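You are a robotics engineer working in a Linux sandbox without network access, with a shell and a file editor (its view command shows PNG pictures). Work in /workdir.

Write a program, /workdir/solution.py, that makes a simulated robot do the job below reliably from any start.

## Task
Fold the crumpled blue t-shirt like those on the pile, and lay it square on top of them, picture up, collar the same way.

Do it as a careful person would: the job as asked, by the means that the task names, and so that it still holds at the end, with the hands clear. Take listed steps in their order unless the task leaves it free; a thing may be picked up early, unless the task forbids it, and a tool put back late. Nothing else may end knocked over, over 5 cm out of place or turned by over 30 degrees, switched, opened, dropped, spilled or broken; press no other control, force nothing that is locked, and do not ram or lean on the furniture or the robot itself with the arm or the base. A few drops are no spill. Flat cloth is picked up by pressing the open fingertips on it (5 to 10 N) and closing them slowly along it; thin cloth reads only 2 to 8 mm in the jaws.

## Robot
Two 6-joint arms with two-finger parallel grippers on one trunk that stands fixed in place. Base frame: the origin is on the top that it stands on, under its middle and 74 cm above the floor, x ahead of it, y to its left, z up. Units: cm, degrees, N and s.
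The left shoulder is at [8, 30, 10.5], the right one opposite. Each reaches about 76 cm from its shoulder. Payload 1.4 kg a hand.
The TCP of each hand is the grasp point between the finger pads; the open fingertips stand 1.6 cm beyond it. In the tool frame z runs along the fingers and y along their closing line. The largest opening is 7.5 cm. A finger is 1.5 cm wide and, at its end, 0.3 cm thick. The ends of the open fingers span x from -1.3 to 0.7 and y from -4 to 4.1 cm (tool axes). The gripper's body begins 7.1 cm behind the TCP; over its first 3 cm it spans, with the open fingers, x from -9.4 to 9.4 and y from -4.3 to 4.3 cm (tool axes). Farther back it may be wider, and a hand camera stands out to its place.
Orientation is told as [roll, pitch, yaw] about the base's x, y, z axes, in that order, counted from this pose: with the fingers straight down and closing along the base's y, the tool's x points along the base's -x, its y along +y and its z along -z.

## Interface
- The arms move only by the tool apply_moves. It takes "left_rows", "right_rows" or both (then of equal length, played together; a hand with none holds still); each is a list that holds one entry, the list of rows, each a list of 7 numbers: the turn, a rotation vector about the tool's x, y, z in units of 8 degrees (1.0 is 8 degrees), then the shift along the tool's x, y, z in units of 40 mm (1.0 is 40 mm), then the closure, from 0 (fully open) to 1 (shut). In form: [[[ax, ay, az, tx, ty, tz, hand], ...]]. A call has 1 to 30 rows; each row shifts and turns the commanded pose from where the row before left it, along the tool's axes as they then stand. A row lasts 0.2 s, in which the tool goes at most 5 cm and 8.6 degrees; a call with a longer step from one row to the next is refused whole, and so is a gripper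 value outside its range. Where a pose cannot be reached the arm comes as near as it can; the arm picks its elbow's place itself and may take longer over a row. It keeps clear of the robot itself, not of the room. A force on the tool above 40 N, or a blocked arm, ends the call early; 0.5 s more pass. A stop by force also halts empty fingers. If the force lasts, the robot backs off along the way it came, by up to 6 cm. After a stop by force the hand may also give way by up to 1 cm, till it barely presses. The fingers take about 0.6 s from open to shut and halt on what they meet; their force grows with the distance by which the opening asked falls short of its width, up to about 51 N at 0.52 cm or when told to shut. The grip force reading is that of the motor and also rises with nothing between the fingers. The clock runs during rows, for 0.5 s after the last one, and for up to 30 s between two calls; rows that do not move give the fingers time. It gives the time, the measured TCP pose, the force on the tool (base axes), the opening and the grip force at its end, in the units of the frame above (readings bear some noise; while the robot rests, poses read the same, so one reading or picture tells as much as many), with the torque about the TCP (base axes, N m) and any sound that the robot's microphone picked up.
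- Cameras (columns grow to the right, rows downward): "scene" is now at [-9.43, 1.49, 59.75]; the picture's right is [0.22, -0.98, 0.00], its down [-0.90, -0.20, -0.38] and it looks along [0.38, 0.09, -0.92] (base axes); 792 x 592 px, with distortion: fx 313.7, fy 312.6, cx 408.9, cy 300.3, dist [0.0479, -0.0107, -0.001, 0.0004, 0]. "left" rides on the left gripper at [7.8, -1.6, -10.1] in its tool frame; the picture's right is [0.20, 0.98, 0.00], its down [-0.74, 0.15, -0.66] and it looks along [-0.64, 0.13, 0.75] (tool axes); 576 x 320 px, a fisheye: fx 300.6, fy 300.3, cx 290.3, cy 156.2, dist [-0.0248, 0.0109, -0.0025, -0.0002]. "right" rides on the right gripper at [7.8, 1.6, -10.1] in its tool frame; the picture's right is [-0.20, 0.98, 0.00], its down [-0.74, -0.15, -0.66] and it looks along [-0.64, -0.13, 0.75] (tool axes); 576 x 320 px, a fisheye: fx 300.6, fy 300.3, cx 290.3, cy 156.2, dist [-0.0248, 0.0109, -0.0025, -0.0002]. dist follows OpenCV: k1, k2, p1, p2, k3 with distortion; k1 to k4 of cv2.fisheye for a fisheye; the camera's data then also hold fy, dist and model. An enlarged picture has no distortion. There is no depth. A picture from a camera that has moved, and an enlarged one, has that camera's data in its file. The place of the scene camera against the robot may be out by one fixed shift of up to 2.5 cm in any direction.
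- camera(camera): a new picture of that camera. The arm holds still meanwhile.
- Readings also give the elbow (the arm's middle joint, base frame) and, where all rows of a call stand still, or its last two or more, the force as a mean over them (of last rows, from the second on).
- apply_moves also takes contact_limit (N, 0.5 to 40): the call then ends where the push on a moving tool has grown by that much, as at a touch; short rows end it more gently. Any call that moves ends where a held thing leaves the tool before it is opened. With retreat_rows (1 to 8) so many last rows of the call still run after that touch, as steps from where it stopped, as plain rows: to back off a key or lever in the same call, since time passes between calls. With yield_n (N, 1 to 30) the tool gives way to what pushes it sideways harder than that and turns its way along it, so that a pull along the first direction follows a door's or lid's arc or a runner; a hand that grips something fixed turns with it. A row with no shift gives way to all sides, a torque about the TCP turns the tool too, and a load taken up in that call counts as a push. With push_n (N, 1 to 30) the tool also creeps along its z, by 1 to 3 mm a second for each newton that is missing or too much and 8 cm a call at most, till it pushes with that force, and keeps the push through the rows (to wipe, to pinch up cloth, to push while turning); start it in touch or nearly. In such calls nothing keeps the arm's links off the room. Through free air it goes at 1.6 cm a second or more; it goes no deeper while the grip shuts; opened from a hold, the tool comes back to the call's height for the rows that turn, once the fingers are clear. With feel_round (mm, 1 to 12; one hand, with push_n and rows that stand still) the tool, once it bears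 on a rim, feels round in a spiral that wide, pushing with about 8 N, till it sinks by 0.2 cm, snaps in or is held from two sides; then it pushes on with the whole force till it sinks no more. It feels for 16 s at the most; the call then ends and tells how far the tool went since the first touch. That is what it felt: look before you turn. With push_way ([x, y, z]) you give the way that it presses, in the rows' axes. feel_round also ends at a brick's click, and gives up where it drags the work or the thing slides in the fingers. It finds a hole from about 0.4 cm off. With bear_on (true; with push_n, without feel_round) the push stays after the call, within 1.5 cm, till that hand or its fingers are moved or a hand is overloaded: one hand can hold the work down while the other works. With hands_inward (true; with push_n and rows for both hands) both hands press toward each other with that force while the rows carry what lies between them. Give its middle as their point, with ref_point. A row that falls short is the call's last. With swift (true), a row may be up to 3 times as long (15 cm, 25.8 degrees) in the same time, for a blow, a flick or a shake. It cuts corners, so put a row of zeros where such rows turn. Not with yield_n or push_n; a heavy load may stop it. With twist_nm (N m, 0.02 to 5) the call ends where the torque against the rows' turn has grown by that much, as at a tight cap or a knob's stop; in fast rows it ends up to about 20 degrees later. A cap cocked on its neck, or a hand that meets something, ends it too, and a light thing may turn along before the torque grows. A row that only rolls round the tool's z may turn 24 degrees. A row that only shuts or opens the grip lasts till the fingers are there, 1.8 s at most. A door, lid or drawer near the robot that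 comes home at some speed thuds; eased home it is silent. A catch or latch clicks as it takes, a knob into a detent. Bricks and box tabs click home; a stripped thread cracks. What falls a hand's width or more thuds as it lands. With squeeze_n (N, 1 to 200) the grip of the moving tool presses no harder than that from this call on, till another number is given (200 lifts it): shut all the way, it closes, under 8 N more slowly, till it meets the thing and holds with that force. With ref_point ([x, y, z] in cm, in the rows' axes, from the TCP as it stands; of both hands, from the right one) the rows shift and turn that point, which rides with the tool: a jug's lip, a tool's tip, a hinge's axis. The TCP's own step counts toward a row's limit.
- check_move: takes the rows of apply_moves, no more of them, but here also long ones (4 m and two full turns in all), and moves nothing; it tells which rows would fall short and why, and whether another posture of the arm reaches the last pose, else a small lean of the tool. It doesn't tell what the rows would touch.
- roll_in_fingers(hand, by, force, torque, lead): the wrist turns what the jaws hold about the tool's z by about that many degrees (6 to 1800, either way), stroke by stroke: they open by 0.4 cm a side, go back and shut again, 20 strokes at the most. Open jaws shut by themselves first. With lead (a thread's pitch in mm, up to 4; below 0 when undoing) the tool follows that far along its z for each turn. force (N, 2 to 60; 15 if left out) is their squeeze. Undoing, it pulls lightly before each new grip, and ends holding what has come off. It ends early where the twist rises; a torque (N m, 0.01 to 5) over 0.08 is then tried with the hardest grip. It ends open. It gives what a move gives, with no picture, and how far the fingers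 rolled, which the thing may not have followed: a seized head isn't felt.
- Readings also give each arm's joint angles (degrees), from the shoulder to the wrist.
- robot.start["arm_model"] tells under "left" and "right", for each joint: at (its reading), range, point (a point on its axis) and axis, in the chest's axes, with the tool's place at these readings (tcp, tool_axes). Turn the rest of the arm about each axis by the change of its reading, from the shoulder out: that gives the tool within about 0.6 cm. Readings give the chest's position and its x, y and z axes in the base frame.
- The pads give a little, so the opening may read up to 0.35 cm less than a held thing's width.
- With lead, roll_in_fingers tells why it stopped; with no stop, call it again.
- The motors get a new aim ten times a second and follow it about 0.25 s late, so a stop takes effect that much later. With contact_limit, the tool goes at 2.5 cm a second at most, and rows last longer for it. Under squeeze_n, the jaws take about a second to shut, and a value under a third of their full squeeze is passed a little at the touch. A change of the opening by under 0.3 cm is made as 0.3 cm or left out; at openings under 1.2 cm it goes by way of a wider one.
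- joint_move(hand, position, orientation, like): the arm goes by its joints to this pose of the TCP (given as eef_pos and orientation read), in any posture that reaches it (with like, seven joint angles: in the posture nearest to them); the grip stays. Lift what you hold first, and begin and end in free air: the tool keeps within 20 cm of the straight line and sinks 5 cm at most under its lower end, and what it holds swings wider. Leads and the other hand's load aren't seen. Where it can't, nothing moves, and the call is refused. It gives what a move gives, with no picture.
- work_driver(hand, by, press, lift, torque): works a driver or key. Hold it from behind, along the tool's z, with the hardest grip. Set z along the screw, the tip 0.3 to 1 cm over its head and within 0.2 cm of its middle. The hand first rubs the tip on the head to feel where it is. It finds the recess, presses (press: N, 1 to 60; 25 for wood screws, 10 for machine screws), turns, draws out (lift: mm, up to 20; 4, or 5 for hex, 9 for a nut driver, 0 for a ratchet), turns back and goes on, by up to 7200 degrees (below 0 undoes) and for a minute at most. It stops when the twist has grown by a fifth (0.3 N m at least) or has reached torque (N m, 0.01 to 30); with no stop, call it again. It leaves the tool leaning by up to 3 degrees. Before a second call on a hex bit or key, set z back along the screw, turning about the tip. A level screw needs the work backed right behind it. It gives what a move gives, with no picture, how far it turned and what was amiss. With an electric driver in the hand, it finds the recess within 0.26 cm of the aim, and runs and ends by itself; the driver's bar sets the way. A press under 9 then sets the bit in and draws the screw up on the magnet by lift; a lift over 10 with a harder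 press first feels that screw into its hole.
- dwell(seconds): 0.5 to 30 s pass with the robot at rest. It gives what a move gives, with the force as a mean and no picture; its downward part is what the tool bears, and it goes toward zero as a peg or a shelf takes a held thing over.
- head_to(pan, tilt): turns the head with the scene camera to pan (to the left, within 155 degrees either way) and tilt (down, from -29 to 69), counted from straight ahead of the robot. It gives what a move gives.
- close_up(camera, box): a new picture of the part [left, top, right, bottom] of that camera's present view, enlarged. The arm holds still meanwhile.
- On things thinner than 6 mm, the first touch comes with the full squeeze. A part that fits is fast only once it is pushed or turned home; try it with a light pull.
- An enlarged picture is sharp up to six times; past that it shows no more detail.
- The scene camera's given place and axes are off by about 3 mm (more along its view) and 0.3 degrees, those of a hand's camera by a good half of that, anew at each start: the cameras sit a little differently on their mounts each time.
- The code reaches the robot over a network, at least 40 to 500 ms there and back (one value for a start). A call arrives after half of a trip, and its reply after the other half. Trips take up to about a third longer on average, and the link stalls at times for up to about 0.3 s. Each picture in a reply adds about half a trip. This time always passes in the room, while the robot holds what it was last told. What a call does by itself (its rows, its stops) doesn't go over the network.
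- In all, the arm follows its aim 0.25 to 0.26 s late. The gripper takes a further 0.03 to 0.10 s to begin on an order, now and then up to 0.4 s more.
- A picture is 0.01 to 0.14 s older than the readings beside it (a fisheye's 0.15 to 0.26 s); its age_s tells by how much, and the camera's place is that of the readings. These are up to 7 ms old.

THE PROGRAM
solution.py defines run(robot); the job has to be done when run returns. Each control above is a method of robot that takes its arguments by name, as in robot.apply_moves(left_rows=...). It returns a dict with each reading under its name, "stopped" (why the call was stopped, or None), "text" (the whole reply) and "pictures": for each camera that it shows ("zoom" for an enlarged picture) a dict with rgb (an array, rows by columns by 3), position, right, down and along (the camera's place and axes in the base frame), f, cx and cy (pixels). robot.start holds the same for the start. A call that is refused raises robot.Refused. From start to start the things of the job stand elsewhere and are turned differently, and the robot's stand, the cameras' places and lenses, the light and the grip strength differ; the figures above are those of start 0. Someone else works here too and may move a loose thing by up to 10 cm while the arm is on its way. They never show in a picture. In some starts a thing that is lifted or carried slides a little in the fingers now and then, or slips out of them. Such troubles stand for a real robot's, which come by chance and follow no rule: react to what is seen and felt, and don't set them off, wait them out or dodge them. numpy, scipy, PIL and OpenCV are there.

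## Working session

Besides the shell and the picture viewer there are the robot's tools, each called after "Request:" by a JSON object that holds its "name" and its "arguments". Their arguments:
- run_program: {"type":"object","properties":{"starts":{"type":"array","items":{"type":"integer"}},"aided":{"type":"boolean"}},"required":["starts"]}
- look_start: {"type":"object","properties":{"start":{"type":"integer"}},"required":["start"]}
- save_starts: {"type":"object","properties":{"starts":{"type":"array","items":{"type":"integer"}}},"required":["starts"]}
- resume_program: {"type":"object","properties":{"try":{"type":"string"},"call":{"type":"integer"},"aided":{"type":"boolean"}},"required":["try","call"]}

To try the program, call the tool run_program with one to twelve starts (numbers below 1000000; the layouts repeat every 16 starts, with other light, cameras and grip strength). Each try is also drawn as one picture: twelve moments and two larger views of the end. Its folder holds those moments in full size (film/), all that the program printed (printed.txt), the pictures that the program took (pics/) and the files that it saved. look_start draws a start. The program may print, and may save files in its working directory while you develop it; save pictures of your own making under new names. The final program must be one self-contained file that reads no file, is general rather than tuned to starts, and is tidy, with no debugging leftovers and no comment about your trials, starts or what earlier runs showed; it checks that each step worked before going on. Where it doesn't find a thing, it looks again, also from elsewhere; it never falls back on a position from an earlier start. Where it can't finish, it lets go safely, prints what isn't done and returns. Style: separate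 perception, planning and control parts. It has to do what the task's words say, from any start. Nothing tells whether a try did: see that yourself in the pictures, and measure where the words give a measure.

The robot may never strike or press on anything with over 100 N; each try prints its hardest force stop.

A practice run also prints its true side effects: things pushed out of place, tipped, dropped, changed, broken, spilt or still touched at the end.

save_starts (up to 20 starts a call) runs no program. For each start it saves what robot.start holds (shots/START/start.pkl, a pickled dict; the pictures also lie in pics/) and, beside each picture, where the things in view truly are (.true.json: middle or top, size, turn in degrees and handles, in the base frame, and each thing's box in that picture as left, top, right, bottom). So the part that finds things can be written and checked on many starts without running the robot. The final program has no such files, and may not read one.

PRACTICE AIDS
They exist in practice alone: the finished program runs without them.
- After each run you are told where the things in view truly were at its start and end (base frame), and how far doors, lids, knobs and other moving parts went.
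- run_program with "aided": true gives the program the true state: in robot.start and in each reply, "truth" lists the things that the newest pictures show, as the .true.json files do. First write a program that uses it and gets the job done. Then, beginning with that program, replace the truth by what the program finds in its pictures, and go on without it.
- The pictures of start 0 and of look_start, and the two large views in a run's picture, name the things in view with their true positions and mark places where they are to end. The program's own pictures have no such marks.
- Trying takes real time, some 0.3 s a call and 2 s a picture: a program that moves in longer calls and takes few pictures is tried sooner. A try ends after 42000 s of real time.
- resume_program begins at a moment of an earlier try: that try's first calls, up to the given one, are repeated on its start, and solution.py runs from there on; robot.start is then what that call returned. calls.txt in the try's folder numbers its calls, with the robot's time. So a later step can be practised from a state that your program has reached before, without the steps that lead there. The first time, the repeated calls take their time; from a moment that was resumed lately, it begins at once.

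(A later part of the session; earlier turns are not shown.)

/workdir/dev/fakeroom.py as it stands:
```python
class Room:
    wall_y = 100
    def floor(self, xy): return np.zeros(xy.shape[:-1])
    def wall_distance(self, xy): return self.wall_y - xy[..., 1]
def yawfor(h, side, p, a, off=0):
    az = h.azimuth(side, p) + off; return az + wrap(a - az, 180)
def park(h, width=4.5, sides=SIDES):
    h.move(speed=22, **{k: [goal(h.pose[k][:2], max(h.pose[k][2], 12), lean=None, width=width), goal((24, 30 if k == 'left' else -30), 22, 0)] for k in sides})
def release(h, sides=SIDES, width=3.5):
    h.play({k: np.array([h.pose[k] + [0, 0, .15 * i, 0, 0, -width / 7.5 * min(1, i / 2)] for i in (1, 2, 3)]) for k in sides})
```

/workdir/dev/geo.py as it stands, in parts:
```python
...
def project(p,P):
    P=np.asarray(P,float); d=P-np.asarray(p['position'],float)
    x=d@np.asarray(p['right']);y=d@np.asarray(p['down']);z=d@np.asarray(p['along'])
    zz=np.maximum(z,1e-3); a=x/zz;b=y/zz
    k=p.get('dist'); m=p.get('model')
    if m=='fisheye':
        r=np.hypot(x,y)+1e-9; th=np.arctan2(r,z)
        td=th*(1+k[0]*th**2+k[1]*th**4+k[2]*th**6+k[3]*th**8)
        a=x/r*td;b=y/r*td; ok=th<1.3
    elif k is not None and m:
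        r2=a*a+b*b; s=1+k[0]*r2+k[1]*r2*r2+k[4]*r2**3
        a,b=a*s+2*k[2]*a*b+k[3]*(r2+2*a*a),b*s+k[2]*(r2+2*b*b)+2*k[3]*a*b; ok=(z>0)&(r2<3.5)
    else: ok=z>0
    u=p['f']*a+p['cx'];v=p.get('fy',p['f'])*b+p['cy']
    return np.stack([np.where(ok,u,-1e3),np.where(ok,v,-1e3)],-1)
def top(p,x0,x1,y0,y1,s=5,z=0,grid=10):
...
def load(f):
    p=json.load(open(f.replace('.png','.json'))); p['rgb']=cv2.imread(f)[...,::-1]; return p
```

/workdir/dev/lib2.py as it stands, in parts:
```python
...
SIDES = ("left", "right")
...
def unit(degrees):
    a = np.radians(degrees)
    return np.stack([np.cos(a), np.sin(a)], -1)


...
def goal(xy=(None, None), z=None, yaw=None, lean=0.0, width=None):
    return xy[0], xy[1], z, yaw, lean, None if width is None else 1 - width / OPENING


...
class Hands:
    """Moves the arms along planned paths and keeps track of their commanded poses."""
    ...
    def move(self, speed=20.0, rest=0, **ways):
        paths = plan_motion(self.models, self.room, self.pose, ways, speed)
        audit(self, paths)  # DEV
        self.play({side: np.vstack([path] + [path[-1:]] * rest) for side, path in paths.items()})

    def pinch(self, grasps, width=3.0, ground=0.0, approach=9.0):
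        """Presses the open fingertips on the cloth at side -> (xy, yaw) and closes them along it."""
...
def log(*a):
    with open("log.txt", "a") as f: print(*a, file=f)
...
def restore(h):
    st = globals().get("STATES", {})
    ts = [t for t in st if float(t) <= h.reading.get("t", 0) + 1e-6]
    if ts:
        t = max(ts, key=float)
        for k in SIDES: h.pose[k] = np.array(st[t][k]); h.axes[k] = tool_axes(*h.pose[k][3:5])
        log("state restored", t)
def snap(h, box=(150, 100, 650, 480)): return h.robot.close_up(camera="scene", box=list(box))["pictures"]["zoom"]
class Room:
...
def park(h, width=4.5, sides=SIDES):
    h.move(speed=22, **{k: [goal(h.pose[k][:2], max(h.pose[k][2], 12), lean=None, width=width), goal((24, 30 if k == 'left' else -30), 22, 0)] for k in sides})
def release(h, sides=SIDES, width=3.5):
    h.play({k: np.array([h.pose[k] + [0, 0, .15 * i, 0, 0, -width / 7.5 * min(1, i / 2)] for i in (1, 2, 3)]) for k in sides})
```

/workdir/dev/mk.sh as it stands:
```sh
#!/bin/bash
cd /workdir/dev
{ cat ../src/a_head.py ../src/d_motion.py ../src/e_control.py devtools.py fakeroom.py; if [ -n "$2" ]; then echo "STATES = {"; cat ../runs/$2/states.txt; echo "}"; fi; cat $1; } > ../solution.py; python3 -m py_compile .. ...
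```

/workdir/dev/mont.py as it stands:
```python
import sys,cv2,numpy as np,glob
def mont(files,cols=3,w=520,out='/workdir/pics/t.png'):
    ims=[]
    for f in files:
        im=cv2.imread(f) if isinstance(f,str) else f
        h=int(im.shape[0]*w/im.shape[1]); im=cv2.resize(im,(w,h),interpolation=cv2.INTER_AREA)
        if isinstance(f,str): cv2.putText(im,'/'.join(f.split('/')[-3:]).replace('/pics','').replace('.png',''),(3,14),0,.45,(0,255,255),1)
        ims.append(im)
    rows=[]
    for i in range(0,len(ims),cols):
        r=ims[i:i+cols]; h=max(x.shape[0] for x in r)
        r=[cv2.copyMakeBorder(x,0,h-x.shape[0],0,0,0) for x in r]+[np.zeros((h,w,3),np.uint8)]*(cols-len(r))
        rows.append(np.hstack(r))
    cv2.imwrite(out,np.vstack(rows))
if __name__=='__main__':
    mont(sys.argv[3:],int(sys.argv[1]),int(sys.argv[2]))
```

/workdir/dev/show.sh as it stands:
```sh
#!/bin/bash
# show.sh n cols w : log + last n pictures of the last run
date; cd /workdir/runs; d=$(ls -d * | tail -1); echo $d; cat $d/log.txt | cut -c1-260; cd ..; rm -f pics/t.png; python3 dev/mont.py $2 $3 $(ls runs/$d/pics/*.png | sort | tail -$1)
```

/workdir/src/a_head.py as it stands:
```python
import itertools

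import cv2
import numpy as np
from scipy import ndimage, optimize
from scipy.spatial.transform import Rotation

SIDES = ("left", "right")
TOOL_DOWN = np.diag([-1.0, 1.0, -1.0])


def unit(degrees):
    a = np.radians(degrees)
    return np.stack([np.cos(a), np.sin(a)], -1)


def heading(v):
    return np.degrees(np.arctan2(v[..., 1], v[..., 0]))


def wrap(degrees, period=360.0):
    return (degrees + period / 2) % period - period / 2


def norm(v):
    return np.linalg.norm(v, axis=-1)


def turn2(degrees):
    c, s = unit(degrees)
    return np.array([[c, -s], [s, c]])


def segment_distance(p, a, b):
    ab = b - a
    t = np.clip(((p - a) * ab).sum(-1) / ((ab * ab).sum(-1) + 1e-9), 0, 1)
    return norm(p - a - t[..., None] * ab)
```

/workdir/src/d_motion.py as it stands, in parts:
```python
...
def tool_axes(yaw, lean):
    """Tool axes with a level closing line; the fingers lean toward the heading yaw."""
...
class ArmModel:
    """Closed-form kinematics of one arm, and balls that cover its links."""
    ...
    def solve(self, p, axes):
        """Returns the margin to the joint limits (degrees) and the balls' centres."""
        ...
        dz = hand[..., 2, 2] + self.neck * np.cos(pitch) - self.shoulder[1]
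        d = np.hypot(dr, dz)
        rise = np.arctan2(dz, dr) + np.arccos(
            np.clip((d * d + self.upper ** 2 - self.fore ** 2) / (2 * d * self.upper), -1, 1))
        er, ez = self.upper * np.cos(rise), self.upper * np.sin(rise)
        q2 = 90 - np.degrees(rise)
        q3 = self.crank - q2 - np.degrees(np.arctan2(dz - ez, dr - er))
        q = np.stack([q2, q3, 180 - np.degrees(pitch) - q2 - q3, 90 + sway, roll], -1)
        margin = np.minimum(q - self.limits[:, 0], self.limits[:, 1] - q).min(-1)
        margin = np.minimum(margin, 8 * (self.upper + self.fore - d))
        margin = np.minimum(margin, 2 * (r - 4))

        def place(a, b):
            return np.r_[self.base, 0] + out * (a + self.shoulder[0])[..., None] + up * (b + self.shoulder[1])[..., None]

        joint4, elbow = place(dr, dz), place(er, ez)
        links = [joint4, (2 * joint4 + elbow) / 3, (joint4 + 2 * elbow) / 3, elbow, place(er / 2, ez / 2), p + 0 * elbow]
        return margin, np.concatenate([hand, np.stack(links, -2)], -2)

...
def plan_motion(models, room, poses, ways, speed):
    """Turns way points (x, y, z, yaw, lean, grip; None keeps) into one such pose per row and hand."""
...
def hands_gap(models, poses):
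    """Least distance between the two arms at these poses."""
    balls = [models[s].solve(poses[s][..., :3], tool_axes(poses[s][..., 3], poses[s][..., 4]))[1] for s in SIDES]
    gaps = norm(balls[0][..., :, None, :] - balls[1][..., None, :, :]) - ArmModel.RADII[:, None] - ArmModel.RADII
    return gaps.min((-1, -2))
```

View /workdir/pics/t.png

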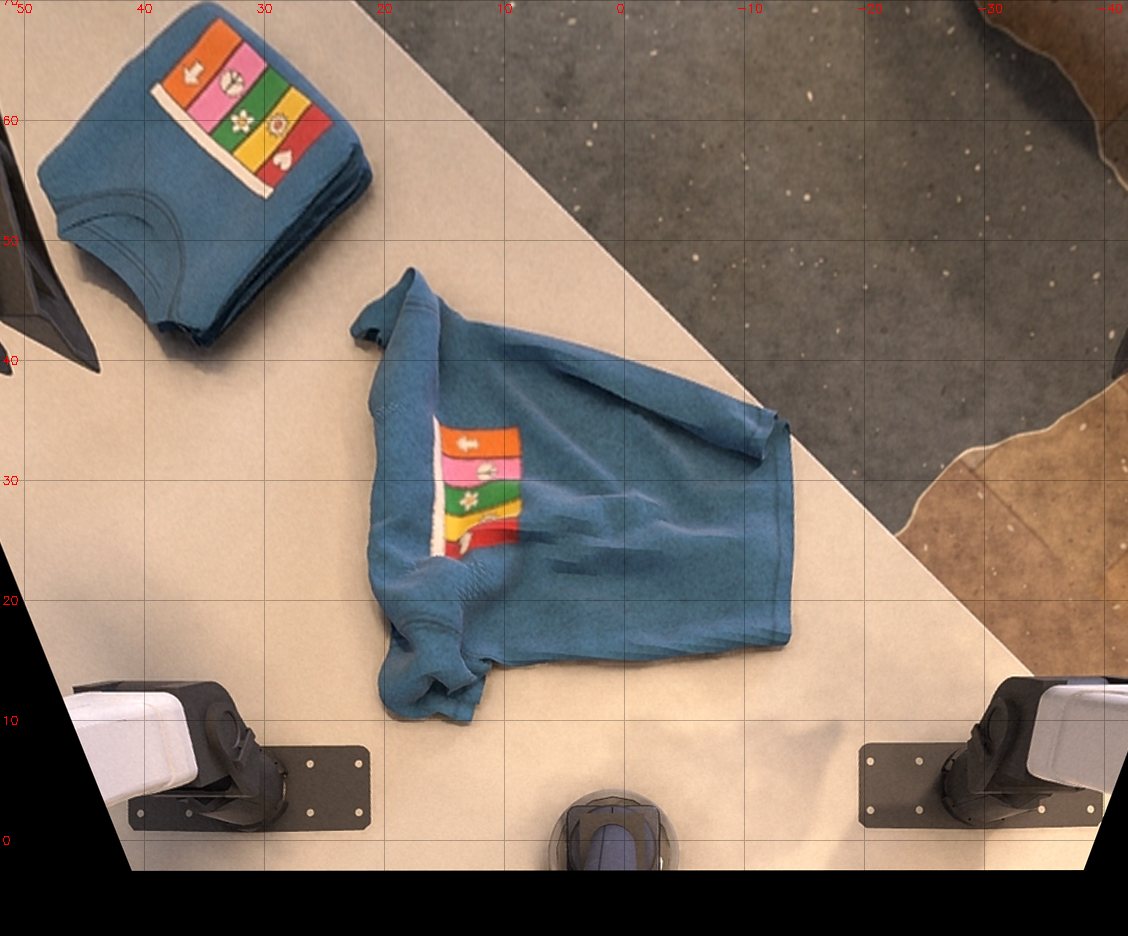

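```bash
cd /workdir; cat > /tmp/a.py <<'E'
import sys; sys.path.insert(0,'dev')
from geo import *
p=load('runs/005_start8/pics/022_zoom.png')
a=top(p,-2,62,-36,42,s=9)
p=load('runs/005_start9/pics/022_zoom.png')
b=top(p,-2,62,-36,42,s=9)
cv2.imwrite('pics/t.png',np.hstack([a,b]))
E
python3 /tmp/a.py
```

```text
(no output)
```

View /workdir/pics/t.png

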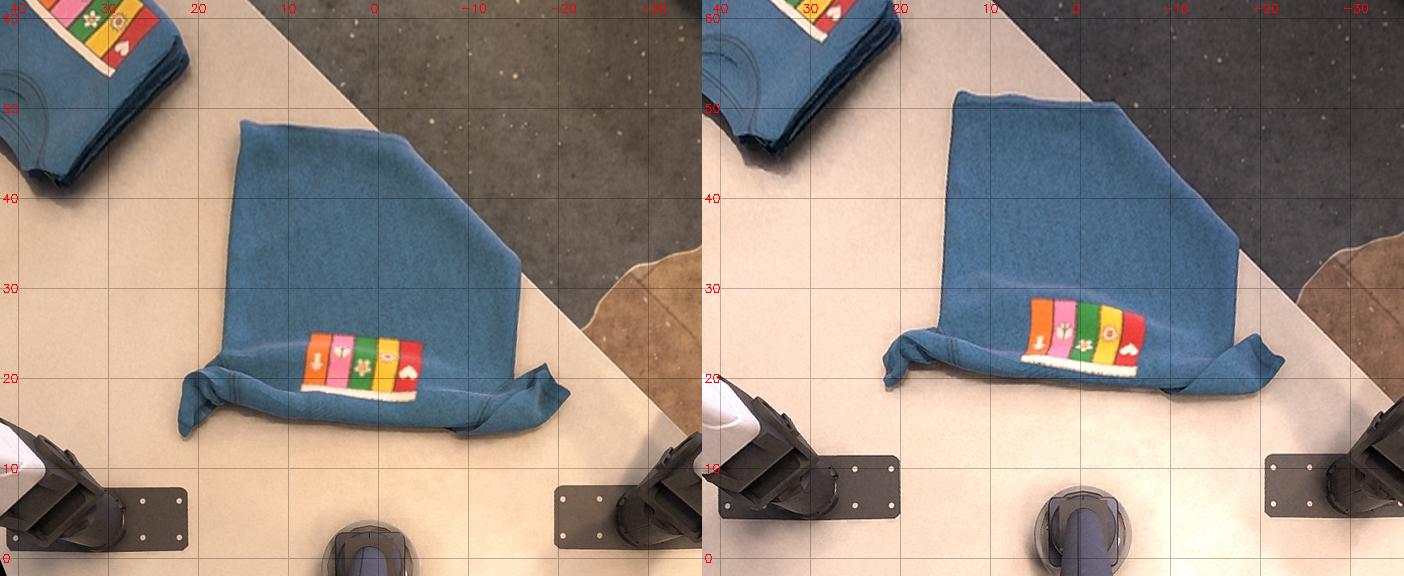

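```bash
cd /workdir; cat > dev/e6.py <<'E'
def run(robot):
    h = Hands(robot,Room()); restore(h)
    for k in SIDES: h.pose[k][5] = 1
    log(h.pose)
    def both(pts, **kw): h.move(left=[goal((x,y+2),z,-10) for x,y,z in pts], right=[goal((x,-y+2),z,10) for x,y,z in pts], **kw)
    both([(24,20,25),(32,20,40)], speed=20, rest=3)
    both([(31,20,36),(15,19,18),(14,17,10),(17,15,4)], speed=15)
    release(h); park(h); snap(h)
E
bash dev/mk.sh e6.py; python3 dev/mock.py 8; sed -n 10,22p runs/005_start8/calls.txt
```

```text
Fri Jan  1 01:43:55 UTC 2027
{'left': array([39.6, 29.5, 11.3,  0.1, -1.1,  1. ]), 'right': array([ 39.7, -29.5,  11.9,  -0. ,  -1.8,   1. ])}
[run>both>move] t=4.2 w=0 | l [32. 22. 40.] e[0. 0. 0.] y-10 l55 F-0.3 w0.3 | r [ 32. -18.  40.] e[0. 0. 0.] y10 l55 F-0.6 w0.3 
   TEXT ['']
[run>both>move] t=8.6 w=1 | l [17. 17.  4.] e[0. 0. 0.] y-10 l0 F-0.3 w0.3 | r [ 17. -13.   4.] e[ 0.  0. -0.] y10 l0 F-0.6 w0.3 
   TEXT ['']
[run>release] t=10.0 w=1 | l [17.  17.   4.5] e[0. 0. 0.] y-10 l0 F-0.3 w3.5 | r [ 17.  -13.    4.4] e[ 0.  0. -0.] y10 l0 F-0.6 w3.5 
   TEXT ['']
[run>park>move] t=12.6 w=1 | l [24. 30. 22.] e[ 0. -0. -0.] y0 l20 F-0.3 w4.5 | r [ 24. -30.  22.] e[ 0. -0.  0.] y0 l20 F-0.6 w4.5 
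   TEXT ['']
10 32.5 s apply_moves
11 32.8 s close_up
12 39.1 s apply_moves
13 39.4 s camera
14 44.6 s apply_moves
15 47.9 s apply_moves
16 48.3 s close_up
17 54.3 s dwell
```

Request:
{"name": "resume_program", "arguments": {"try": "005_start8", "call": 14, "aided": true}}

```text
start 8: the program ran to its end; ended at 59 s after 5 calls; force stops 0; side effects: none; picture: runs/010_start8/film.png
truly, at the start (base frame, cm): blue t-shirt middle [32.6, 6.7, 2.4], its own corners (two of the hem, then the upper outer ends) [[31.2, 4.1, 0.1], [33.6, 4.9, 0.1], [34.2, 11.9, 0.1], [37.5, 0.1, 0.7]], the middle of its top edge [28.2, 10.8, 1.0], 23% lying open; folded blue t-shirt middle [53.3, 32.3, 3.1], turned 46.0 degrees; folded blue t-shirt middle [54.0, 32.8, 1.0], turned 44.0 degrees
truly, at the end (base frame, cm): blue t-shirt middle [18.1, 2.3, 1.0], its own corners (two of the hem, then the upper outer ends) [[31.7, -12.4, 1.0], [29.3, 18.8, 1.2], [14.2, 18.2, 2.0], [18.6, -13.9, 0.1]], the middle of its top edge [10.0, 3.5, 1.5], 48% lying open; folded blue t-shirt middle [53.3, 32.3, 3.1], turned 46.0 degrees; folded blue t-shirt middle [54.0, 32.8, 1.0], turned 44.0 degrees
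```

```bash
cd /workdir; cat > dev/tv.py <<'E'
import sys,glob,os; sys.path.insert(0,'/workdir/dev')
from geo import *
# tv.py n [scale]: log tail + rectified views of last n pictures of the last run (start 8 offset)
d=sorted(glob.glob('/workdir/runs/*'))[-1]
n=int(sys.argv[1]); s=float(sys.argv[2]) if len(sys.argv)>2 else 7
ims=[]
for f in sorted(glob.glob(d+'/pics/*zoom.png'))[-n:]:
    p=load(f); p['position']=np.array(p['position'])+[1.4,-0.75,-1.0]
    im=top(p,0,72,-36,50,s=s); cv2.putText(im,os.path.basename(f),(5,im.shape[0]-6),0,.5,(0,255,255),1); ims.append(im)
c=min(len(ims),int(sys.argv[3]) if len(sys.argv)>3 else 2)
while len(ims)%c: ims.append(0*ims[0])
cv2.imwrite('/workdir/pics/t.png',np.vstack([np.hstack(ims[i:i+c]) for i in range(0,len(ims),c)]))
os.system(f'date; echo {d}; cut -c1-230 {d}/log.txt; tail -1 {d}/calls.txt')
E
python3 dev/tv.py 1 10
```

```text
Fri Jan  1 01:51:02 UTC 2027
/workdir/runs/010_start8
{'left': array([18.3, 19.4,  3.2, -0.3, -0.1,  1. ]), 'right': array([ 18.4, -19.3,   3.2,   0. ,   0.1,   1. ])}
[run>both>move] t=49.2 w=331 | l [31.4 21.2 39.5] e[-0.6 -0.8 -0.5] y-10 l55 F-2.7 w0.3 | r [ 31.4 -16.8  39.5] e[-0.6  1.2 -0.5] y10 l55 F-2.9 w0.27 
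      H[[33.2,-10.0,7.5],[33.8,20.5,10.5]] S[[30.6,20.7,36.7],[34.4,-14.5,37.7]] N[30.8,4.6,29.4] open 0.16 top 42.4
[run>both>move] t=54.0 w=362 | l [16.9 17.4  3.9] e[-0.1  0.4 -0.1] y-10 l0 F0.8 w0.3 | r [ 16.6 -13.4   3.9] e[-0.4 -0.4 -0.1] y10 l0 F0.5 w0.27 
      H[[31.7,-12.4,1.0],[29.3,18.8,1.2]] S[[14.2,17.5,1.9],[17.8,-13.4,0.6]] N[10.0,3.5,1.5] open 0.47 top 4.1
[_run_code>run>release] t=55.5 w=374 | l [16.8 17.6  3.9] e[-0.2  0.6 -0.5] y-10 l0 F-0.9 w3.48 | r [ 16.4 -13.6   3.9] e[-0.6 -0.6 -0.5] y10 l0 F0.8 w3.54 
      H[[31.7,-12.4,1.0],[29.4,18.8,1.2]] S[[14.1,18.0,2.0],[18.1,-13.9,0.1]] N[9.9,3.5,1.5] open 0.48 top 4.1
[run>park>move] t=58.4 w=387 | l [23.7 29.8 22. ] e[-0.3 -0.2 -0. ] y0 l20 F-1.8 w4.46 | r [ 23.5 -30.1  21.8] e[-0.5 -0.1 -0.2] y0 l20 F-1.7 w4.54 
      H[[31.7,-12.4,1.0],[29.3,18.8,1.2]] S[[14.2,18.2,2.0],[18.6,-13.9,0.1]] N[10.0,3.5,1.5] open 0.48 top 4.5
19 58.8 s close_up
```

View /workdir/pics/t.png

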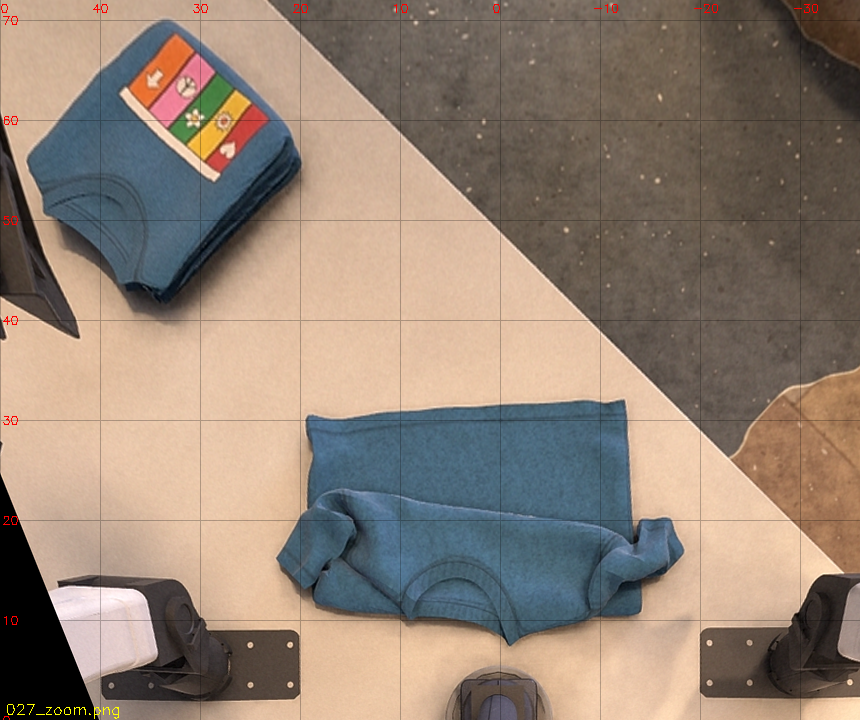

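```bash
cd /workdir; cat > dev/e7.py <<'E'
def run(robot):
    h = Hands(robot,Room()); restore(h)
    log(h.pinch({'left':(np.array([29.0,17.3]),3.),'right':(np.array([30.3,-6.0]),3.)}))
    def both(pts, **kw):
        L=[];R=[]
        for x,y,z,a in pts:
            R.append(goal((x,y),z,a-90+ (20 if a<60 else 0))); L.append(goal(np.array([x,y])+23*unit(a),z,a-90+(20 if a<60 else 0)))
        h.move(left=L,right=R,**kw)
    both([(27,-6,20,93),(26,-4,46,85)], speed=18, rest=2); snap(h)
    both([(20,13,46,25)], speed=14, rest=4); snap(h)
    both([(20,13,41,20),(23,-8,19,15),(26,-27,4,13)], speed=15); snap(h)
E
bash dev/mk.sh e7.py 010_start8; python3 dev/mock.py 8 58.8
```

```text
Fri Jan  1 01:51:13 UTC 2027
state restored 58.4
[run>pinch>move] t=61.8 w=0 | l [29.  17.3  3.8] e[0. 0. 0.] y3 l0 F-0.3 w3.0 | r [30.3 -6.   3.8] e[0. 0. 0.] y3 l0 F-0.6 w3.0 
   TEXT ['']
[run>pinch] t=64.6 w=0 | l [29.  17.3  0.8] e[0. 0. 0.] y3 l0 F-0.3 w0.3 | r [30.3 -6.   0.7] e[0. 0. 0.] y3 l0 F-0.6 w0.3 
   TEXT ['']
{'left': np.True_, 'right': np.True_}
[run>both>move] t=69.4 w=1 | l [28.  18.9 46. ] e[0. 0. 0.] y-5 l70 F-0.3 w0.3 | r [26. -4. 46.] e[0. 0. 0.] y5 l80 F-0.6 w0.3 
   TEXT ['']
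[run>both>move] t=73.0 w=1 | l [40.8 22.7 46. ] e[0. 0. 0.] y-40 l70 F-0.3 w0.3 | r [20. 13. 46.] e[ 0. -0.  0.] y5 l100 F-0.6 w0.3 
   TEXT ['']
[run>both>move] t=79.8 w=1 | l [ 48.3 -21.1   4.5] e[0. 0. 0.] y-57 l50 F-0.3 w0.3 | r [ 25.9 -26.3   4.5] e[ 0.  0. -0.] y-57 l0 F-0.6 w0.3 
   TEXT ['']
[run>both>move] t=80.8 w=1 | l [ 48.4 -21.8   4. ] e[0. 0. 0.] y-57 l50 F-0.3 w0.3 | r [ 26. -27.   4.] e[ 0.  0. -0.] y-57 l0 F-0.6 w0.3 
   TEXT ['']
```

Request:
{"name": "resume_program", "arguments": {"try": "010_start8", "call": 19, "aided": true}}

```text
start 8: the program crashed; ended at 73 s after 5 calls; force stops 0; side effects: shirt is still touched; picture: runs/011_start8/film.png
truly, at the start (base frame, cm): blue t-shirt middle [32.6, 6.7, 2.4], its own corners (two of the hem, then the upper outer ends) [[31.2, 4.1, 0.1], [33.6, 4.9, 0.1], [34.2, 11.9, 0.1], [37.5, 0.1, 0.7]], the middle of its top edge [28.2, 10.8, 1.0], 23% lying open; folded blue t-shirt middle [53.3, 32.3, 3.1], turned 46.0 degrees; folded blue t-shirt middle [54.0, 32.8, 1.0], turned 44.0 degrees
truly, at the end (base frame, cm): blue t-shirt middle [29.4, 12.2, 22.1], its own corners (two of the hem, then the upper outer ends) [[28.8, 5.2, 44.7], [33.3, 19.6, 45.6], [37.8, 23.4, 10.7], [31.9, 6.9, 10.1]], the middle of its top edge [28.5, 12.7, 1.9], 14% lying open
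Traceback (most recent call last):
  File "solution.py", line 348, in run
    both([(20,13,46,25)], speed=14, rest=4); snap(h)
    ~~~~^^^^^^^^^^^^^^^^^^^^^^^^^^^^^^^^^^^
  File "solution.py", line 346, in both
    h.move(left=L,right=R,**kw)
    ~~~~~~^^^^^^^^^^^^^^^^^^^^^
  File "solution.py", line 261, in move
    self.play({side: np.vstack([path] + [path[-1:]] * rest) for side, path in paths.items()})
    ~~~~~~~~~^^^^^^^^^^^^^^^^^^^^^^^^^^^^^^^^^^^^^^^^^^^^^^^^^^^^^^^^^^^^^^^^^^^^^^^^^^^^^^^^
  File "solution.py", line 256, in play
    raise Interrupted(self.reading["stopped"] or "out of reach")
<run_path>.Interrupted: out of reach
```

```bash
cd /workdir; bash dev/show.sh 3 3 520; tail -1 runs/011*/calls.txt
```

```text
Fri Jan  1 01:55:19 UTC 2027
011_start8
state restored 58.4
[run>pinch>move] t=62.3 w=134 | l [29.  18.1  4. ] e[0.  0.8 0.1] y3 l0 F0.6 w2.97 | r [30.2 -6.6  3.7] e[-0.1 -0.6 -0.1] y3 l0 F0.6 w3.13 
      H[[31.7,-12.4,1.0],[29.3,18.8,1.2]] S[[14.2,18.2,2.0],[18.6,-13.9,0.1]] N[10.0,3.5,1.5] open 0.48 top 4.5
[_run_code>run>pinch] t=65.1 w=151 | l [29.2 17.2  1.8] e[0.2 0.2 1. ] y3 l0 F10.8 w0.24 | r [30.2 -5.9  1.7] e[-0.1 -0.3  1. ] y3 l0 F8.3 w0.43 
      H[[32.1,-10.3,0.8],[29.0,17.1,1.2]] S[[14.2,18.2,2.0],[18.8,-13.9,0.1]] N[10.0,3.5,1.5] open 0.47 top 4.4
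{'left': np.True_, 'right': np.True_}
[run>both>move] t=70.3 w=186 | l [27.7 17.8 45.5] e[-0.3 -1.1 -0.5] y-5 l70 F-3.1 w0.24 | r [25.8 -3.3 44.9] e[-0.2  0.7 -1.1] y5 l80 F-1.2 w0.41 
      H[[31.7,-3.8,44.7],[27.4,17.3,45.7]] S[[27.4,22.8,10.3],[34.2,-7.7,10.5]] N[27.1,6.3,2.3] open 0.16 top 46.3
[run>both>move] t=72.9 w=202 | l [33.4 20.  45.5] e[-7.5 -2.7 -0.5] y-40 l70 F-4.0 w0.24 | r [23.2  4.5 44.4] e[ 3.2 -8.6 -1.6] y5 l100 F3.1 w0.41 
      H[[29.0,4.8,44.6],[33.3,19.6,45.6]] S[[37.3,24.1,10.5],[31.3,6.3,9.8]] N[29.4,12.5,1.9] open 0.14 top 46.3
   TEXT ["right hand out of reach, approached as far as the arm can: row 5 (row 5: the arm can't take that pose from this posture; short by 0.7 cm and 3.0 degrees)"]
24 72.9 s apply_moves
```

View /workdir/pics/t.png

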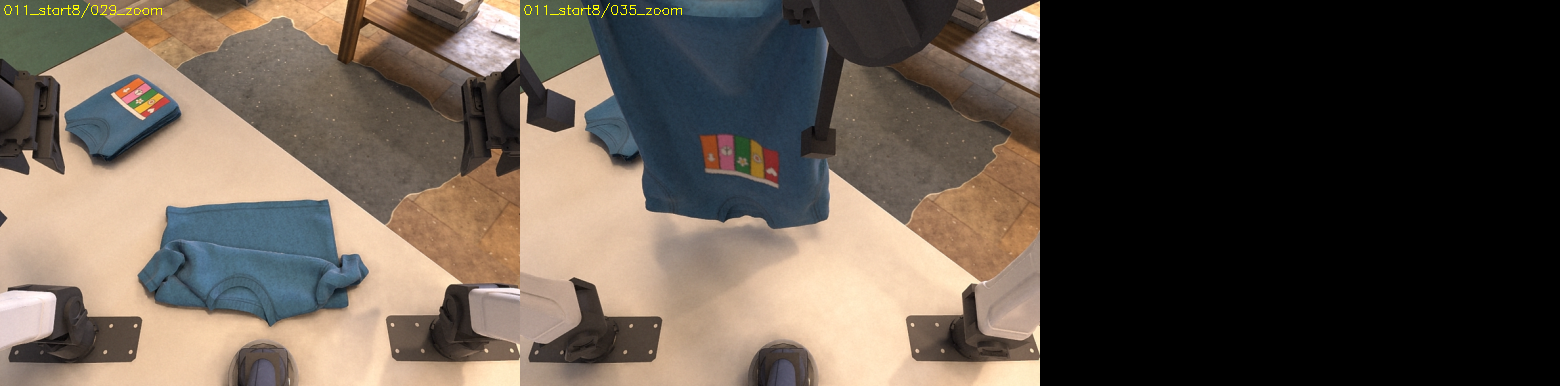

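```bash
cd /workdir; sed -i 's/        margin = np.minimum(q - self.limits/        self.q = q  # DEV\n&/' src/d_motion.py; bash dev/mk.sh e7.py 010_start8; cat > /tmp/a.py <<'E'
import runpy,pickle,numpy as np
g=runpy.run_path('/workdir/solution.py'); globals().update(g)
s=pickle.load(open('/workdir/shots/8/start.pkl','rb'))
M={k:ArmModel(s,k) for k in SIDES}
P={'left':np.array([28,18.9,46,-5,70,1.]),'right':np.array([26,-4,46,5,80,1.])}
pa=plan_motion(M,Room(),P,{'left':[goal((40.8,22.7),46,-45)],'right':[goal((20,13),46,-45)]},14)
for p,l in zip(pa['right'],pa['left']):
    m,b=M['right'].solve(p[:3],tool_axes(p[3],p[4])); print(p,M['right'].q,m.round(1),b[2],b[5],hands_gap(M,{'left':l,'right':p}).round(1))
E
cd /tmp; python3 /tmp/a.py; cat /workdir/runs/011_start8/printed.txt | tail -5
```

```text
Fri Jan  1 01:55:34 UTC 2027
[25.9 -3.7 46.   5.  80.   1. ] [ 6.  42.8 75.7 17.8 33.2] 12.3 [10.3 -5.1 53.2] [  9.3 -11.1  57.4] 14.6
[25.6 -2.8 46.   5.  81.   1. ] [ 6.7 43.1 74.2 16.3 33. ] 13.5 [ 9.9 -4.2 53. ] [  9.  -10.3  57.1] 14.8
[24.8 -0.6 46.   5.  85.   1. ] [ 4.4 53.1 58.3 11.5 25.3] 9.5 [ 8.7 -2.  51.8] [ 8.  -8.6 55. ] 14.4
[23.9  2.  46.   5.  85.3  1. ] [13.  41.  66.   9.5 29.8] 7.5 [ 7.7  0.6 51.7] [ 7.4 -5.8 55.5] 14.2
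[23.2  3.9 46.   5.  92.3  1. ] [  1.   79.2 -11.8   6.3 -21.5] 4.3 [ 6.5  2.4 49.7] [ 6.4 -4.4 47. ] 15.0
[22.5  5.9 46.   5.  95.   1. ] [  7.2  81.4 -47.7   6.6 -49. ] 4.6 [ 5.6  4.5 48.9] [ 5.7 -0.4 43.3] 15.0
[21.6  8.4 46.   5.  97.9  1. ] [ 17.2  74.3 -71.9   8.4 -70.2] 6.4 [ 4.6  6.9 48.1] [ 4.7  4.4 41.1] 13.6
[ 20.9  10.4  46.    5.  100.    1. ] [ 24.8  65.9 -80.5  10.2 -79.6] 7.5 [ 3.8  8.9 47.4] [ 3.9  7.6 40.2] 12.1
[ 20.3  12.2  46.    5.  100.    1. ] [ 31.6  55.8 -81.4  10.1 -83.9] 6.6 [ 3.2 10.7 47.4] [ 3.2 10.  40.1] 10.3
[ 20.  13.  46.   5. 100.   1.] [ 34.9  50.5 -81.2  10.  -85.7] 6.8 [ 2.9 11.5 47.4] [ 3.  11.  40.1] 9.7
    self.play({side: np.vstack([path] + [path[-1:]] * rest) for side, path in paths.items()})
    ~~~~~~~~~^^^^^^^^^^^^^^^^^^^^^^^^^^^^^^^^^^^^^^^^^^^^^^^^^^^^^^^^^^^^^^^^^^^^^^^^^^^^^^^^
  File "solution.py", line 256, in play
    raise Interrupted(self.reading["stopped"] or "out of reach")
<run_path>.Interrupted: out of reach
```

```bash
cd /workdir; sed -i 's/        margin = np.minimum(margin, 2 \* (r - 4))/        margin = np.minimum(margin, np.minimum(2 * (r - 4), 62 - np.abs(sway)))/' src/d_motion.py; cat > dev/e8.py <<'E'
def run(robot):
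    h = Hands(robot,Room()); restore(h)
    def both(pts, **kw):
        L=[];R=[]
        for x,y,z,a in pts:
            R.append(goal((x,y),z,a-90+ (20 if a<60 else 0))); L.append(goal(np.array([x,y])+24*unit(a),z,a-90+(20 if a<60 else 0)))
        h.move(left=L,right=R,**kw)
    both([(20,13,46,25)], speed=14, rest=4); snap(h)
    both([(20,13,42,20),(23,-8,19,15),(26,-27,4,13)], speed=15); snap(h)
E
bash dev/mk.sh e8.py 011_start8; python3 dev/mock.py 8 70.6 | grep -v TEXT; tail -3 runs/011*/calls.txt
```

```text
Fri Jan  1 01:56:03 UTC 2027
state restored 70.3
   audit gap 11.5 trouble {'left': 0.0, 'right': 2.9}
[run>both>move] t=75.2 w=0 | l [41.8 23.1 46. ] e[0. 0. 0.] y-45 l75 F-0.3 w0.3 | r [20. 13. 46.] e[0. 0. 0.] y20 l120 F-0.6 w0.3 
[run>both>move] t=82.0 w=1 | l [ 47.9 -12.2  11.2] e[ 0. -0.  0.] y-57 l40 F-0.3 w0.3 | r [ 24.6 -17.9  11.2] e[0. 0. 0.] y-57 l0 F-0.6 w0.3 
[run>both>move] t=83.8 w=1 | l [ 49.4 -21.6   4. ] e[0. 0. 0.] y-57 l55 F-0.3 w0.3 | r [ 26. -27.   4.] e[0. 0. 0.] y-57 l0 F-0.6 w0.3 
22 70.3 s apply_moves
23 70.7 s close_up
24 72.9 s apply_moves
```

Request:
{"name": "resume_program", "arguments": {"try": "011_start8", "call": 23, "aided": true}}

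```text
start 8: the program ran to its end; ended at 87 s after 5 calls; force stops 0; side effects: shirt is still touched; picture: runs/012_start8/film.png
truly, at the start (base frame, cm): blue t-shirt middle [32.6, 6.7, 2.4], its own corners (two of the hem, then the upper outer ends) [[31.2, 4.1, 0.1], [33.6, 4.9, 0.1], [34.2, 11.9, 0.1], [37.5, 0.1, 0.7]], the middle of its top edge [28.2, 10.8, 1.0], 23% lying open; folded blue t-shirt middle [53.3, 32.3, 3.1], turned 46.0 degrees; folded blue t-shirt middle [54.0, 32.8, 1.0], turned 44.0 degrees
truly, at the end (base frame, cm): blue t-shirt middle [32.8, -4.9, 0.6], its own corners (two of the hem, then the upper outer ends) [[27.2, -28.8, -1.3], [49.1, -21.1, 2.6], [46.0, 6.8, 0.1], [24.3, 2.3, 0.1]], the middle of its top edge [28.9, 14.4, 0.2], 79% lying open
```

```bash
cd /workdir; python3 dev/tv.py 2 8
```

```text
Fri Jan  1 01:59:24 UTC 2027
/workdir/runs/012_start8
state restored 70.3
   audit gap 11.5 trouble {'left': 0.0, 'right': 2.9}
[run>both>move] t=75.8 w=82 | l [41.5 22.4 45.5] e[-0.3 -0.7 -0.5] y-45 l75 F1.6 w0.24 | r [19.8 13.6 44.5] e[-0.2  0.6 -1.5] y20 l120 F-1.6 w0.27 
      H[[23.5,10.9,45.8],[41.5,22.1,45.6]] S[[46.2,23.2,10.1],[26.3,7.5,11.2]] N[30.3,16.6,2.8] open 0.14 top 46.2
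[run>both>move] t=84.0 w=139 | l [ 47.6 -11.5   9.8] e[-0.3  0.7 -1.3] y-57 l40 F1.1 w0.24 | r [ 24.7 -18.1  10.8] e[ 0.2 -0.2 -0.3] y-57 l0 F-0.5 w0.24 
      H[[24.7,-21.2,5.9],[47.5,-11.9,9.1]] S[[44.5,13.3,0.1],[24.3,5.2,0.1]] N[32.1,16.8,0.2] open 0.65 top 10.3
[run>both>move] t=85.9 w=153 | l [ 49.2 -20.8   3.3] e[-0.2  0.8 -0.7] y-57 l55 F0.6 w0.24 | r [ 26.4 -27.6   4.2] e[ 0.4 -0.6  0.2] y-57 l0 F1.5 w0.24 
      H[[27.2,-28.8,-1.3],[49.2,-21.1,2.6]] S[[46.0,6.8,0.1],[24.3,2.3,0.1]] N[28.9,14.4,0.2] open 0.79 top 3.7
28 86.3 s close_up
```

View /workdir/pics/t.png

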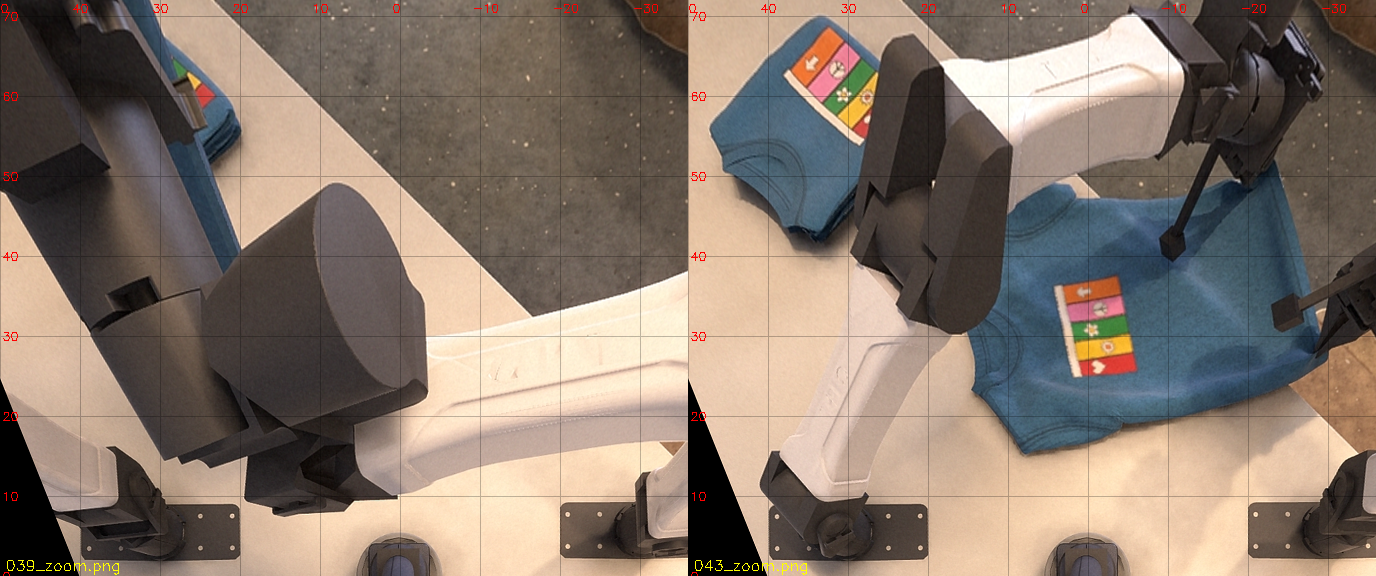

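```bash
cd /workdir; cat > dev/e9.py <<'E'
def run(robot):
    h = Hands(robot,Room()); restore(h)
    release(h, ['left'])
    log(h.pinch({'left':(np.array([20.9,11.2]),-80.)}))
    ax = unit(86); ac = unit(-4); c0 = np.array([13.0, 2.5])
    def both(pts, **kw):
        h.move(left=[goal(c0+s*ac+20.0*ax,z,-80) for s,z in pts], right=[goal(c0+s*ac-20.0*ax,z,-40 if z>20 else -40) for s,z in pts], **kw)
    h.move(left=[goal((24,14),16,-80)], right=[goal((27,-25),16,-20)], speed=15)
    def both(pts, **kw):
        h.move(left=[goal(c0+s*ac+20.0*ax,z,-50) for s,z in pts], right=[goal(c0+s*ac-20.0*ax,z,10) for s,z in pts], **kw)
    both([(12,35)], speed=15, rest=3); snap(h)
    both([(9,33),(12.5,26),(19,19.5)], speed=10, rest=1); snap(h)
    both([(10,10.5),(0,2.5)], speed=10); snap(h)
    release(h); park(h); snap(h)
E
bash dev/mk.sh e9.py 012_start8; python3 dev/mock.py 8 86.3 | grep -v TEXT
```

```text
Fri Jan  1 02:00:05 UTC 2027
state restored 85.9
[run>release] t=87.7 w=0 | l [ 49.4 -21.6   4.5] e[0. 0. 0.] y-57 l55 F-0.3 w3.5 | r [ 39.7 -29.5  11.9] e[13.7 -2.5  7.9] y-57 l0 F-0.6 w7.51 
[run>pinch>move] t=91.7 w=0 | l [20.9 11.2  3.8] e[ 0. -0.  0.] y-80 l0 F-0.3 w3.0 | r [ 39.7 -29.5  11.9] e[13.7 -2.5  7.9] y-57 l0 F-0.6 w7.51 
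[run>pinch] t=94.5 w=0 | l [20.9 11.2  0.8] e[ 0. -0.  0.] y-80 l0 F-0.3 w0.3 | r [ 39.7 -29.5  11.9] e[13.7 -2.5  7.9] y-57 l0 F-0.6 w7.51 
{'left': np.True_}
[run>move] t=96.9 w=0 | l [24. 14. 16.] e[ 0. -0.  0.] y-80 l0 F-0.3 w0.3 | r [ 27. -25.  16.] e[0. 0. 0.] y-20 l0 F-0.6 w0.3 
[run>both>move] t=100.5 w=0 | l [26.4 21.6 35. ] e[ 0. -0.  0.] y-45 l50 F-0.3 w0.3 | r [ 23.6 -18.3  35. ] e[0. 0. 0.] y15 l50 F-0.6 w0.3 
[run>both>move] t=104.1 w=1 | l [33.3 21.1 19.5] e[ 0. -0.  0.] y-45 l10 F-0.3 w0.3 | r [ 30.6 -18.8  19.5] e[0. 0. 0.] y10 l10 F-0.6 w0.3 
[run>both>move] t=107.9 w=1 | l [14.4 22.5  2.5] e[ 0. -0.  0.] y-50 l-20 F-0.3 w0.3 | r [ 11.6 -17.5   2.5] e[-0.  0. -0.] y10 l0 F-0.6 w0.3 
[run>release] t=109.3 w=1 | l [14.4 22.5  3. ] e[ 0. -0.  0.] y-50 l-20 F-0.3 w3.5 | r [ 11.6 -17.5   2.9] e[-0.  0. -0.] y10 l0 F-0.6 w3.5 
[run>park>move] t=112.7 w=1 | l [24. 30. 22.] e[ 0. -0.  0.] y0 l20 F-0.3 w4.5 | r [ 24. -30.  22.] e[0. 0. 0.] y0 l20 F-0.6 w4.5 
```

Request:
{"name": "resume_program", "arguments": {"try": "012_start8", "call": 28, "aided": true}}

```text
start 8: the program crashed; ended at 110 s after 9 calls; force stops 0; side effects: shirt is still touched; picture: runs/013_start8/film.png
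truly, at the start (base frame, cm): blue t-shirt middle [32.6, 6.7, 2.4], its own corners (two of the hem, then the upper outer ends) [[31.2, 4.1, 0.1], [33.6, 4.9, 0.1], [34.2, 11.9, 0.1], [37.5, 0.1, 0.7]], the middle of its top edge [28.2, 10.8, 1.0], 23% lying open; folded blue t-shirt middle [53.3, 32.3, 3.1], turned 46.0 degrees; folded blue t-shirt middle [54.0, 32.8, 1.0], turned 44.0 degrees
truly, at the end (base frame, cm): blue t-shirt middle [22.7, 2.4, 1.4], its own corners (two of the hem, then the upper outer ends) [[16.1, -21.1, 0.7], [27.0, -18.0, 0.2], [28.6, 15.0, 0.1], [26.8, 10.2, 0.9]], the middle of its top edge [24.2, 21.8, 0.9], 44% lying open; folded blue t-shirt middle [53.3, 32.3, 3.1], turned 46.0 degrees; folded blue t-shirt middle [54.0, 32.8, 1.0], turned 44.0 degrees
Traceback (most recent call last):
  File "solution.py", line 351, in run
    both([(10,10.5),(0,2.5)], speed=10); snap(h)
    ~~~~^^^^^^^^^^^^^^^^^^^^^^^^^^^^^^^
  File "solution.py", line 348, in both
    h.move(left=[goal(c0+s*ac+20.0*ax,z,-50) for s,z in pts], right=[goal(c0+s*ac-20.0*ax,z,10) for s,z in pts], **kw)
    ~~~~~~^^^^^^^^^^^^^^^^^^^^^^^^^^^^^^^^^^^^^^^^^^^^^^^^^^^^^^^^^^^^^^^^^^^^^^^^^^^^^^^^^^^^^^^^^^^^^^^^^^^^^^^^^^^^
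  File "solution.py", line 262, in move
    self.play({side: np.vstack([path] + [path[-1:]] * rest) for side, path in paths.items()})
    ~~~~~~~~~^^^^^^^^^^^^^^^^^^^^^^^^^^^^^^^^^^^^^^^^^^^^^^^^^^^^^^^^^^^^^^^^^^^^^^^^^^^^^^^^
  File "solution.py", line 257, in play
    raise Interrupted(self.reading["stopped"] or "out of reach")
<run_path>.Interrupted: out of reach
```

```bash
cd /workdir; python3 dev/tv.py 4 8
```

```text
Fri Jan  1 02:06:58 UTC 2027
/workdir/runs/013_start8
state restored 85.9
[_run_code>run>release] t=87.9 w=190 | l [ 49.2 -20.8   3.1] e[-0.1  0.8 -1.3] y-57 l55 F0.2 w3.54 | r [ 26.4 -27.6   4.2] e[ 0.4 -0.6  0.2] y-57 l0 F0.1 w0.24 
      H[[27.0,-28.8,-1.3],[41.7,-18.4,-15.6]] S[[46.2,5.9,0.1],[24.3,2.2,0.1]] N[29.0,14.3,0.2] open 0.69 top 3.7
[run>pinch>move] t=92.2 w=212 | l [20.8 11.8  3.6] e[-0.1  0.6 -0.2] y-80 l0 F-0.1 w2.94 | r [ 26.3 -27.6   4.1] e[ 0.3 -0.6  0.1] y-57 l0 F1.0 w0.24 
      H[[27.0,-28.8,-1.4],[38.5,-16.0,-16.4]] S[[46.2,5.9,0.1],[24.3,2.2,0.1]] N[29.0,14.3,0.2] open 0.66 top 3.7
[_run_code>run>pinch] t=95.0 w=233 | l [21.  11.5  1.9] e[0.  0.7 1.1] y-80 l0 F12.9 w0.32 | r [ 26.3 -27.6   4.1] e[ 0.3 -0.6  0.1] y-57 l0 F1.9 w0.24 
      H[[27.0,-28.8,-1.4],[38.5,-16.0,-16.4]] S[[46.2,5.9,0.1],[24.3,2.2,0.1]] N[28.0,14.0,0.2] open 0.65 top 3.7
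{'left': np.True_}
[_run_code>run>move] t=97.6 w=258 | l [23.7 14.1 15.1] e[-0.3  0.1 -0.9] y-80 l0 F-1.6 w0.3 | r [ 26.7 -25.2  15.7] e[-0.3 -0.2 -0.3] y-20 l0 F-1.6 w0.27 
      H[[26.3,-28.4,10.8],[33.1,-21.0,-9.8]] S[[46.2,4.9,0.5],[24.9,2.7,0.1]] N[27.9,14.9,7.1] open 0.51 top 15.2
[run>both>move] t=101.4 w=290 | l [25.8 20.9 34.8] e[-0.6 -0.7 -0.2] y-45 l50 F-2.2 w0.3 | r [ 23.4 -17.9  34.4] e[-0.2  0.4 -0.6] y15 l50 F-1.9 w0.24 
      H[[28.1,-18.9,30.5],[28.2,-18.4,8.7]] S[[29.0,15.5,1.6],[24.6,11.7,20.7]] N[26.1,21.6,26.8] open 0.16 top 35.6
[run>both>move] t=105.8 w=320 | l [32.8 20.8 19.4] e[-0.5 -0.3 -0.1] y-45 l10 F-1.3 w0.3 | r [ 30.3 -18.5  19.1] e[-0.2  0.3 -0.4] y10 l10 F-1.8 w0.24 
      H[[31.9,-20.3,13.7],[27.4,-17.9,0.2]] S[[28.6,15.1,0.1],[30.6,10.6,4.8]] N[31.8,21.6,10.3] open 0.27 top 18.8
[run>both>move] t=109.8 w=350 | l [18.4 22.   5.8] e[ 4.  -0.5  3.3] y-50 l-20 F0.5 w0.3 | r [ 14.9 -17.5   4.8] e[ 3.3 -0.   2.3] y10 l0 F1.4 w0.24 
      H[[16.1,-21.1,0.7],[27.0,-18.0,0.2]] S[[28.6,15.0,0.1],[26.8,10.2,0.9]] N[24.2,21.8,0.9] open 0.44 top 4.7
   TEXT ["left hand out of reach, approached as far as the arm can: row 12 (row 12: the arm would meet the robot's body; short by 1.5 cm and 4.0 degrees)"]
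37 109.8 s apply_moves
```

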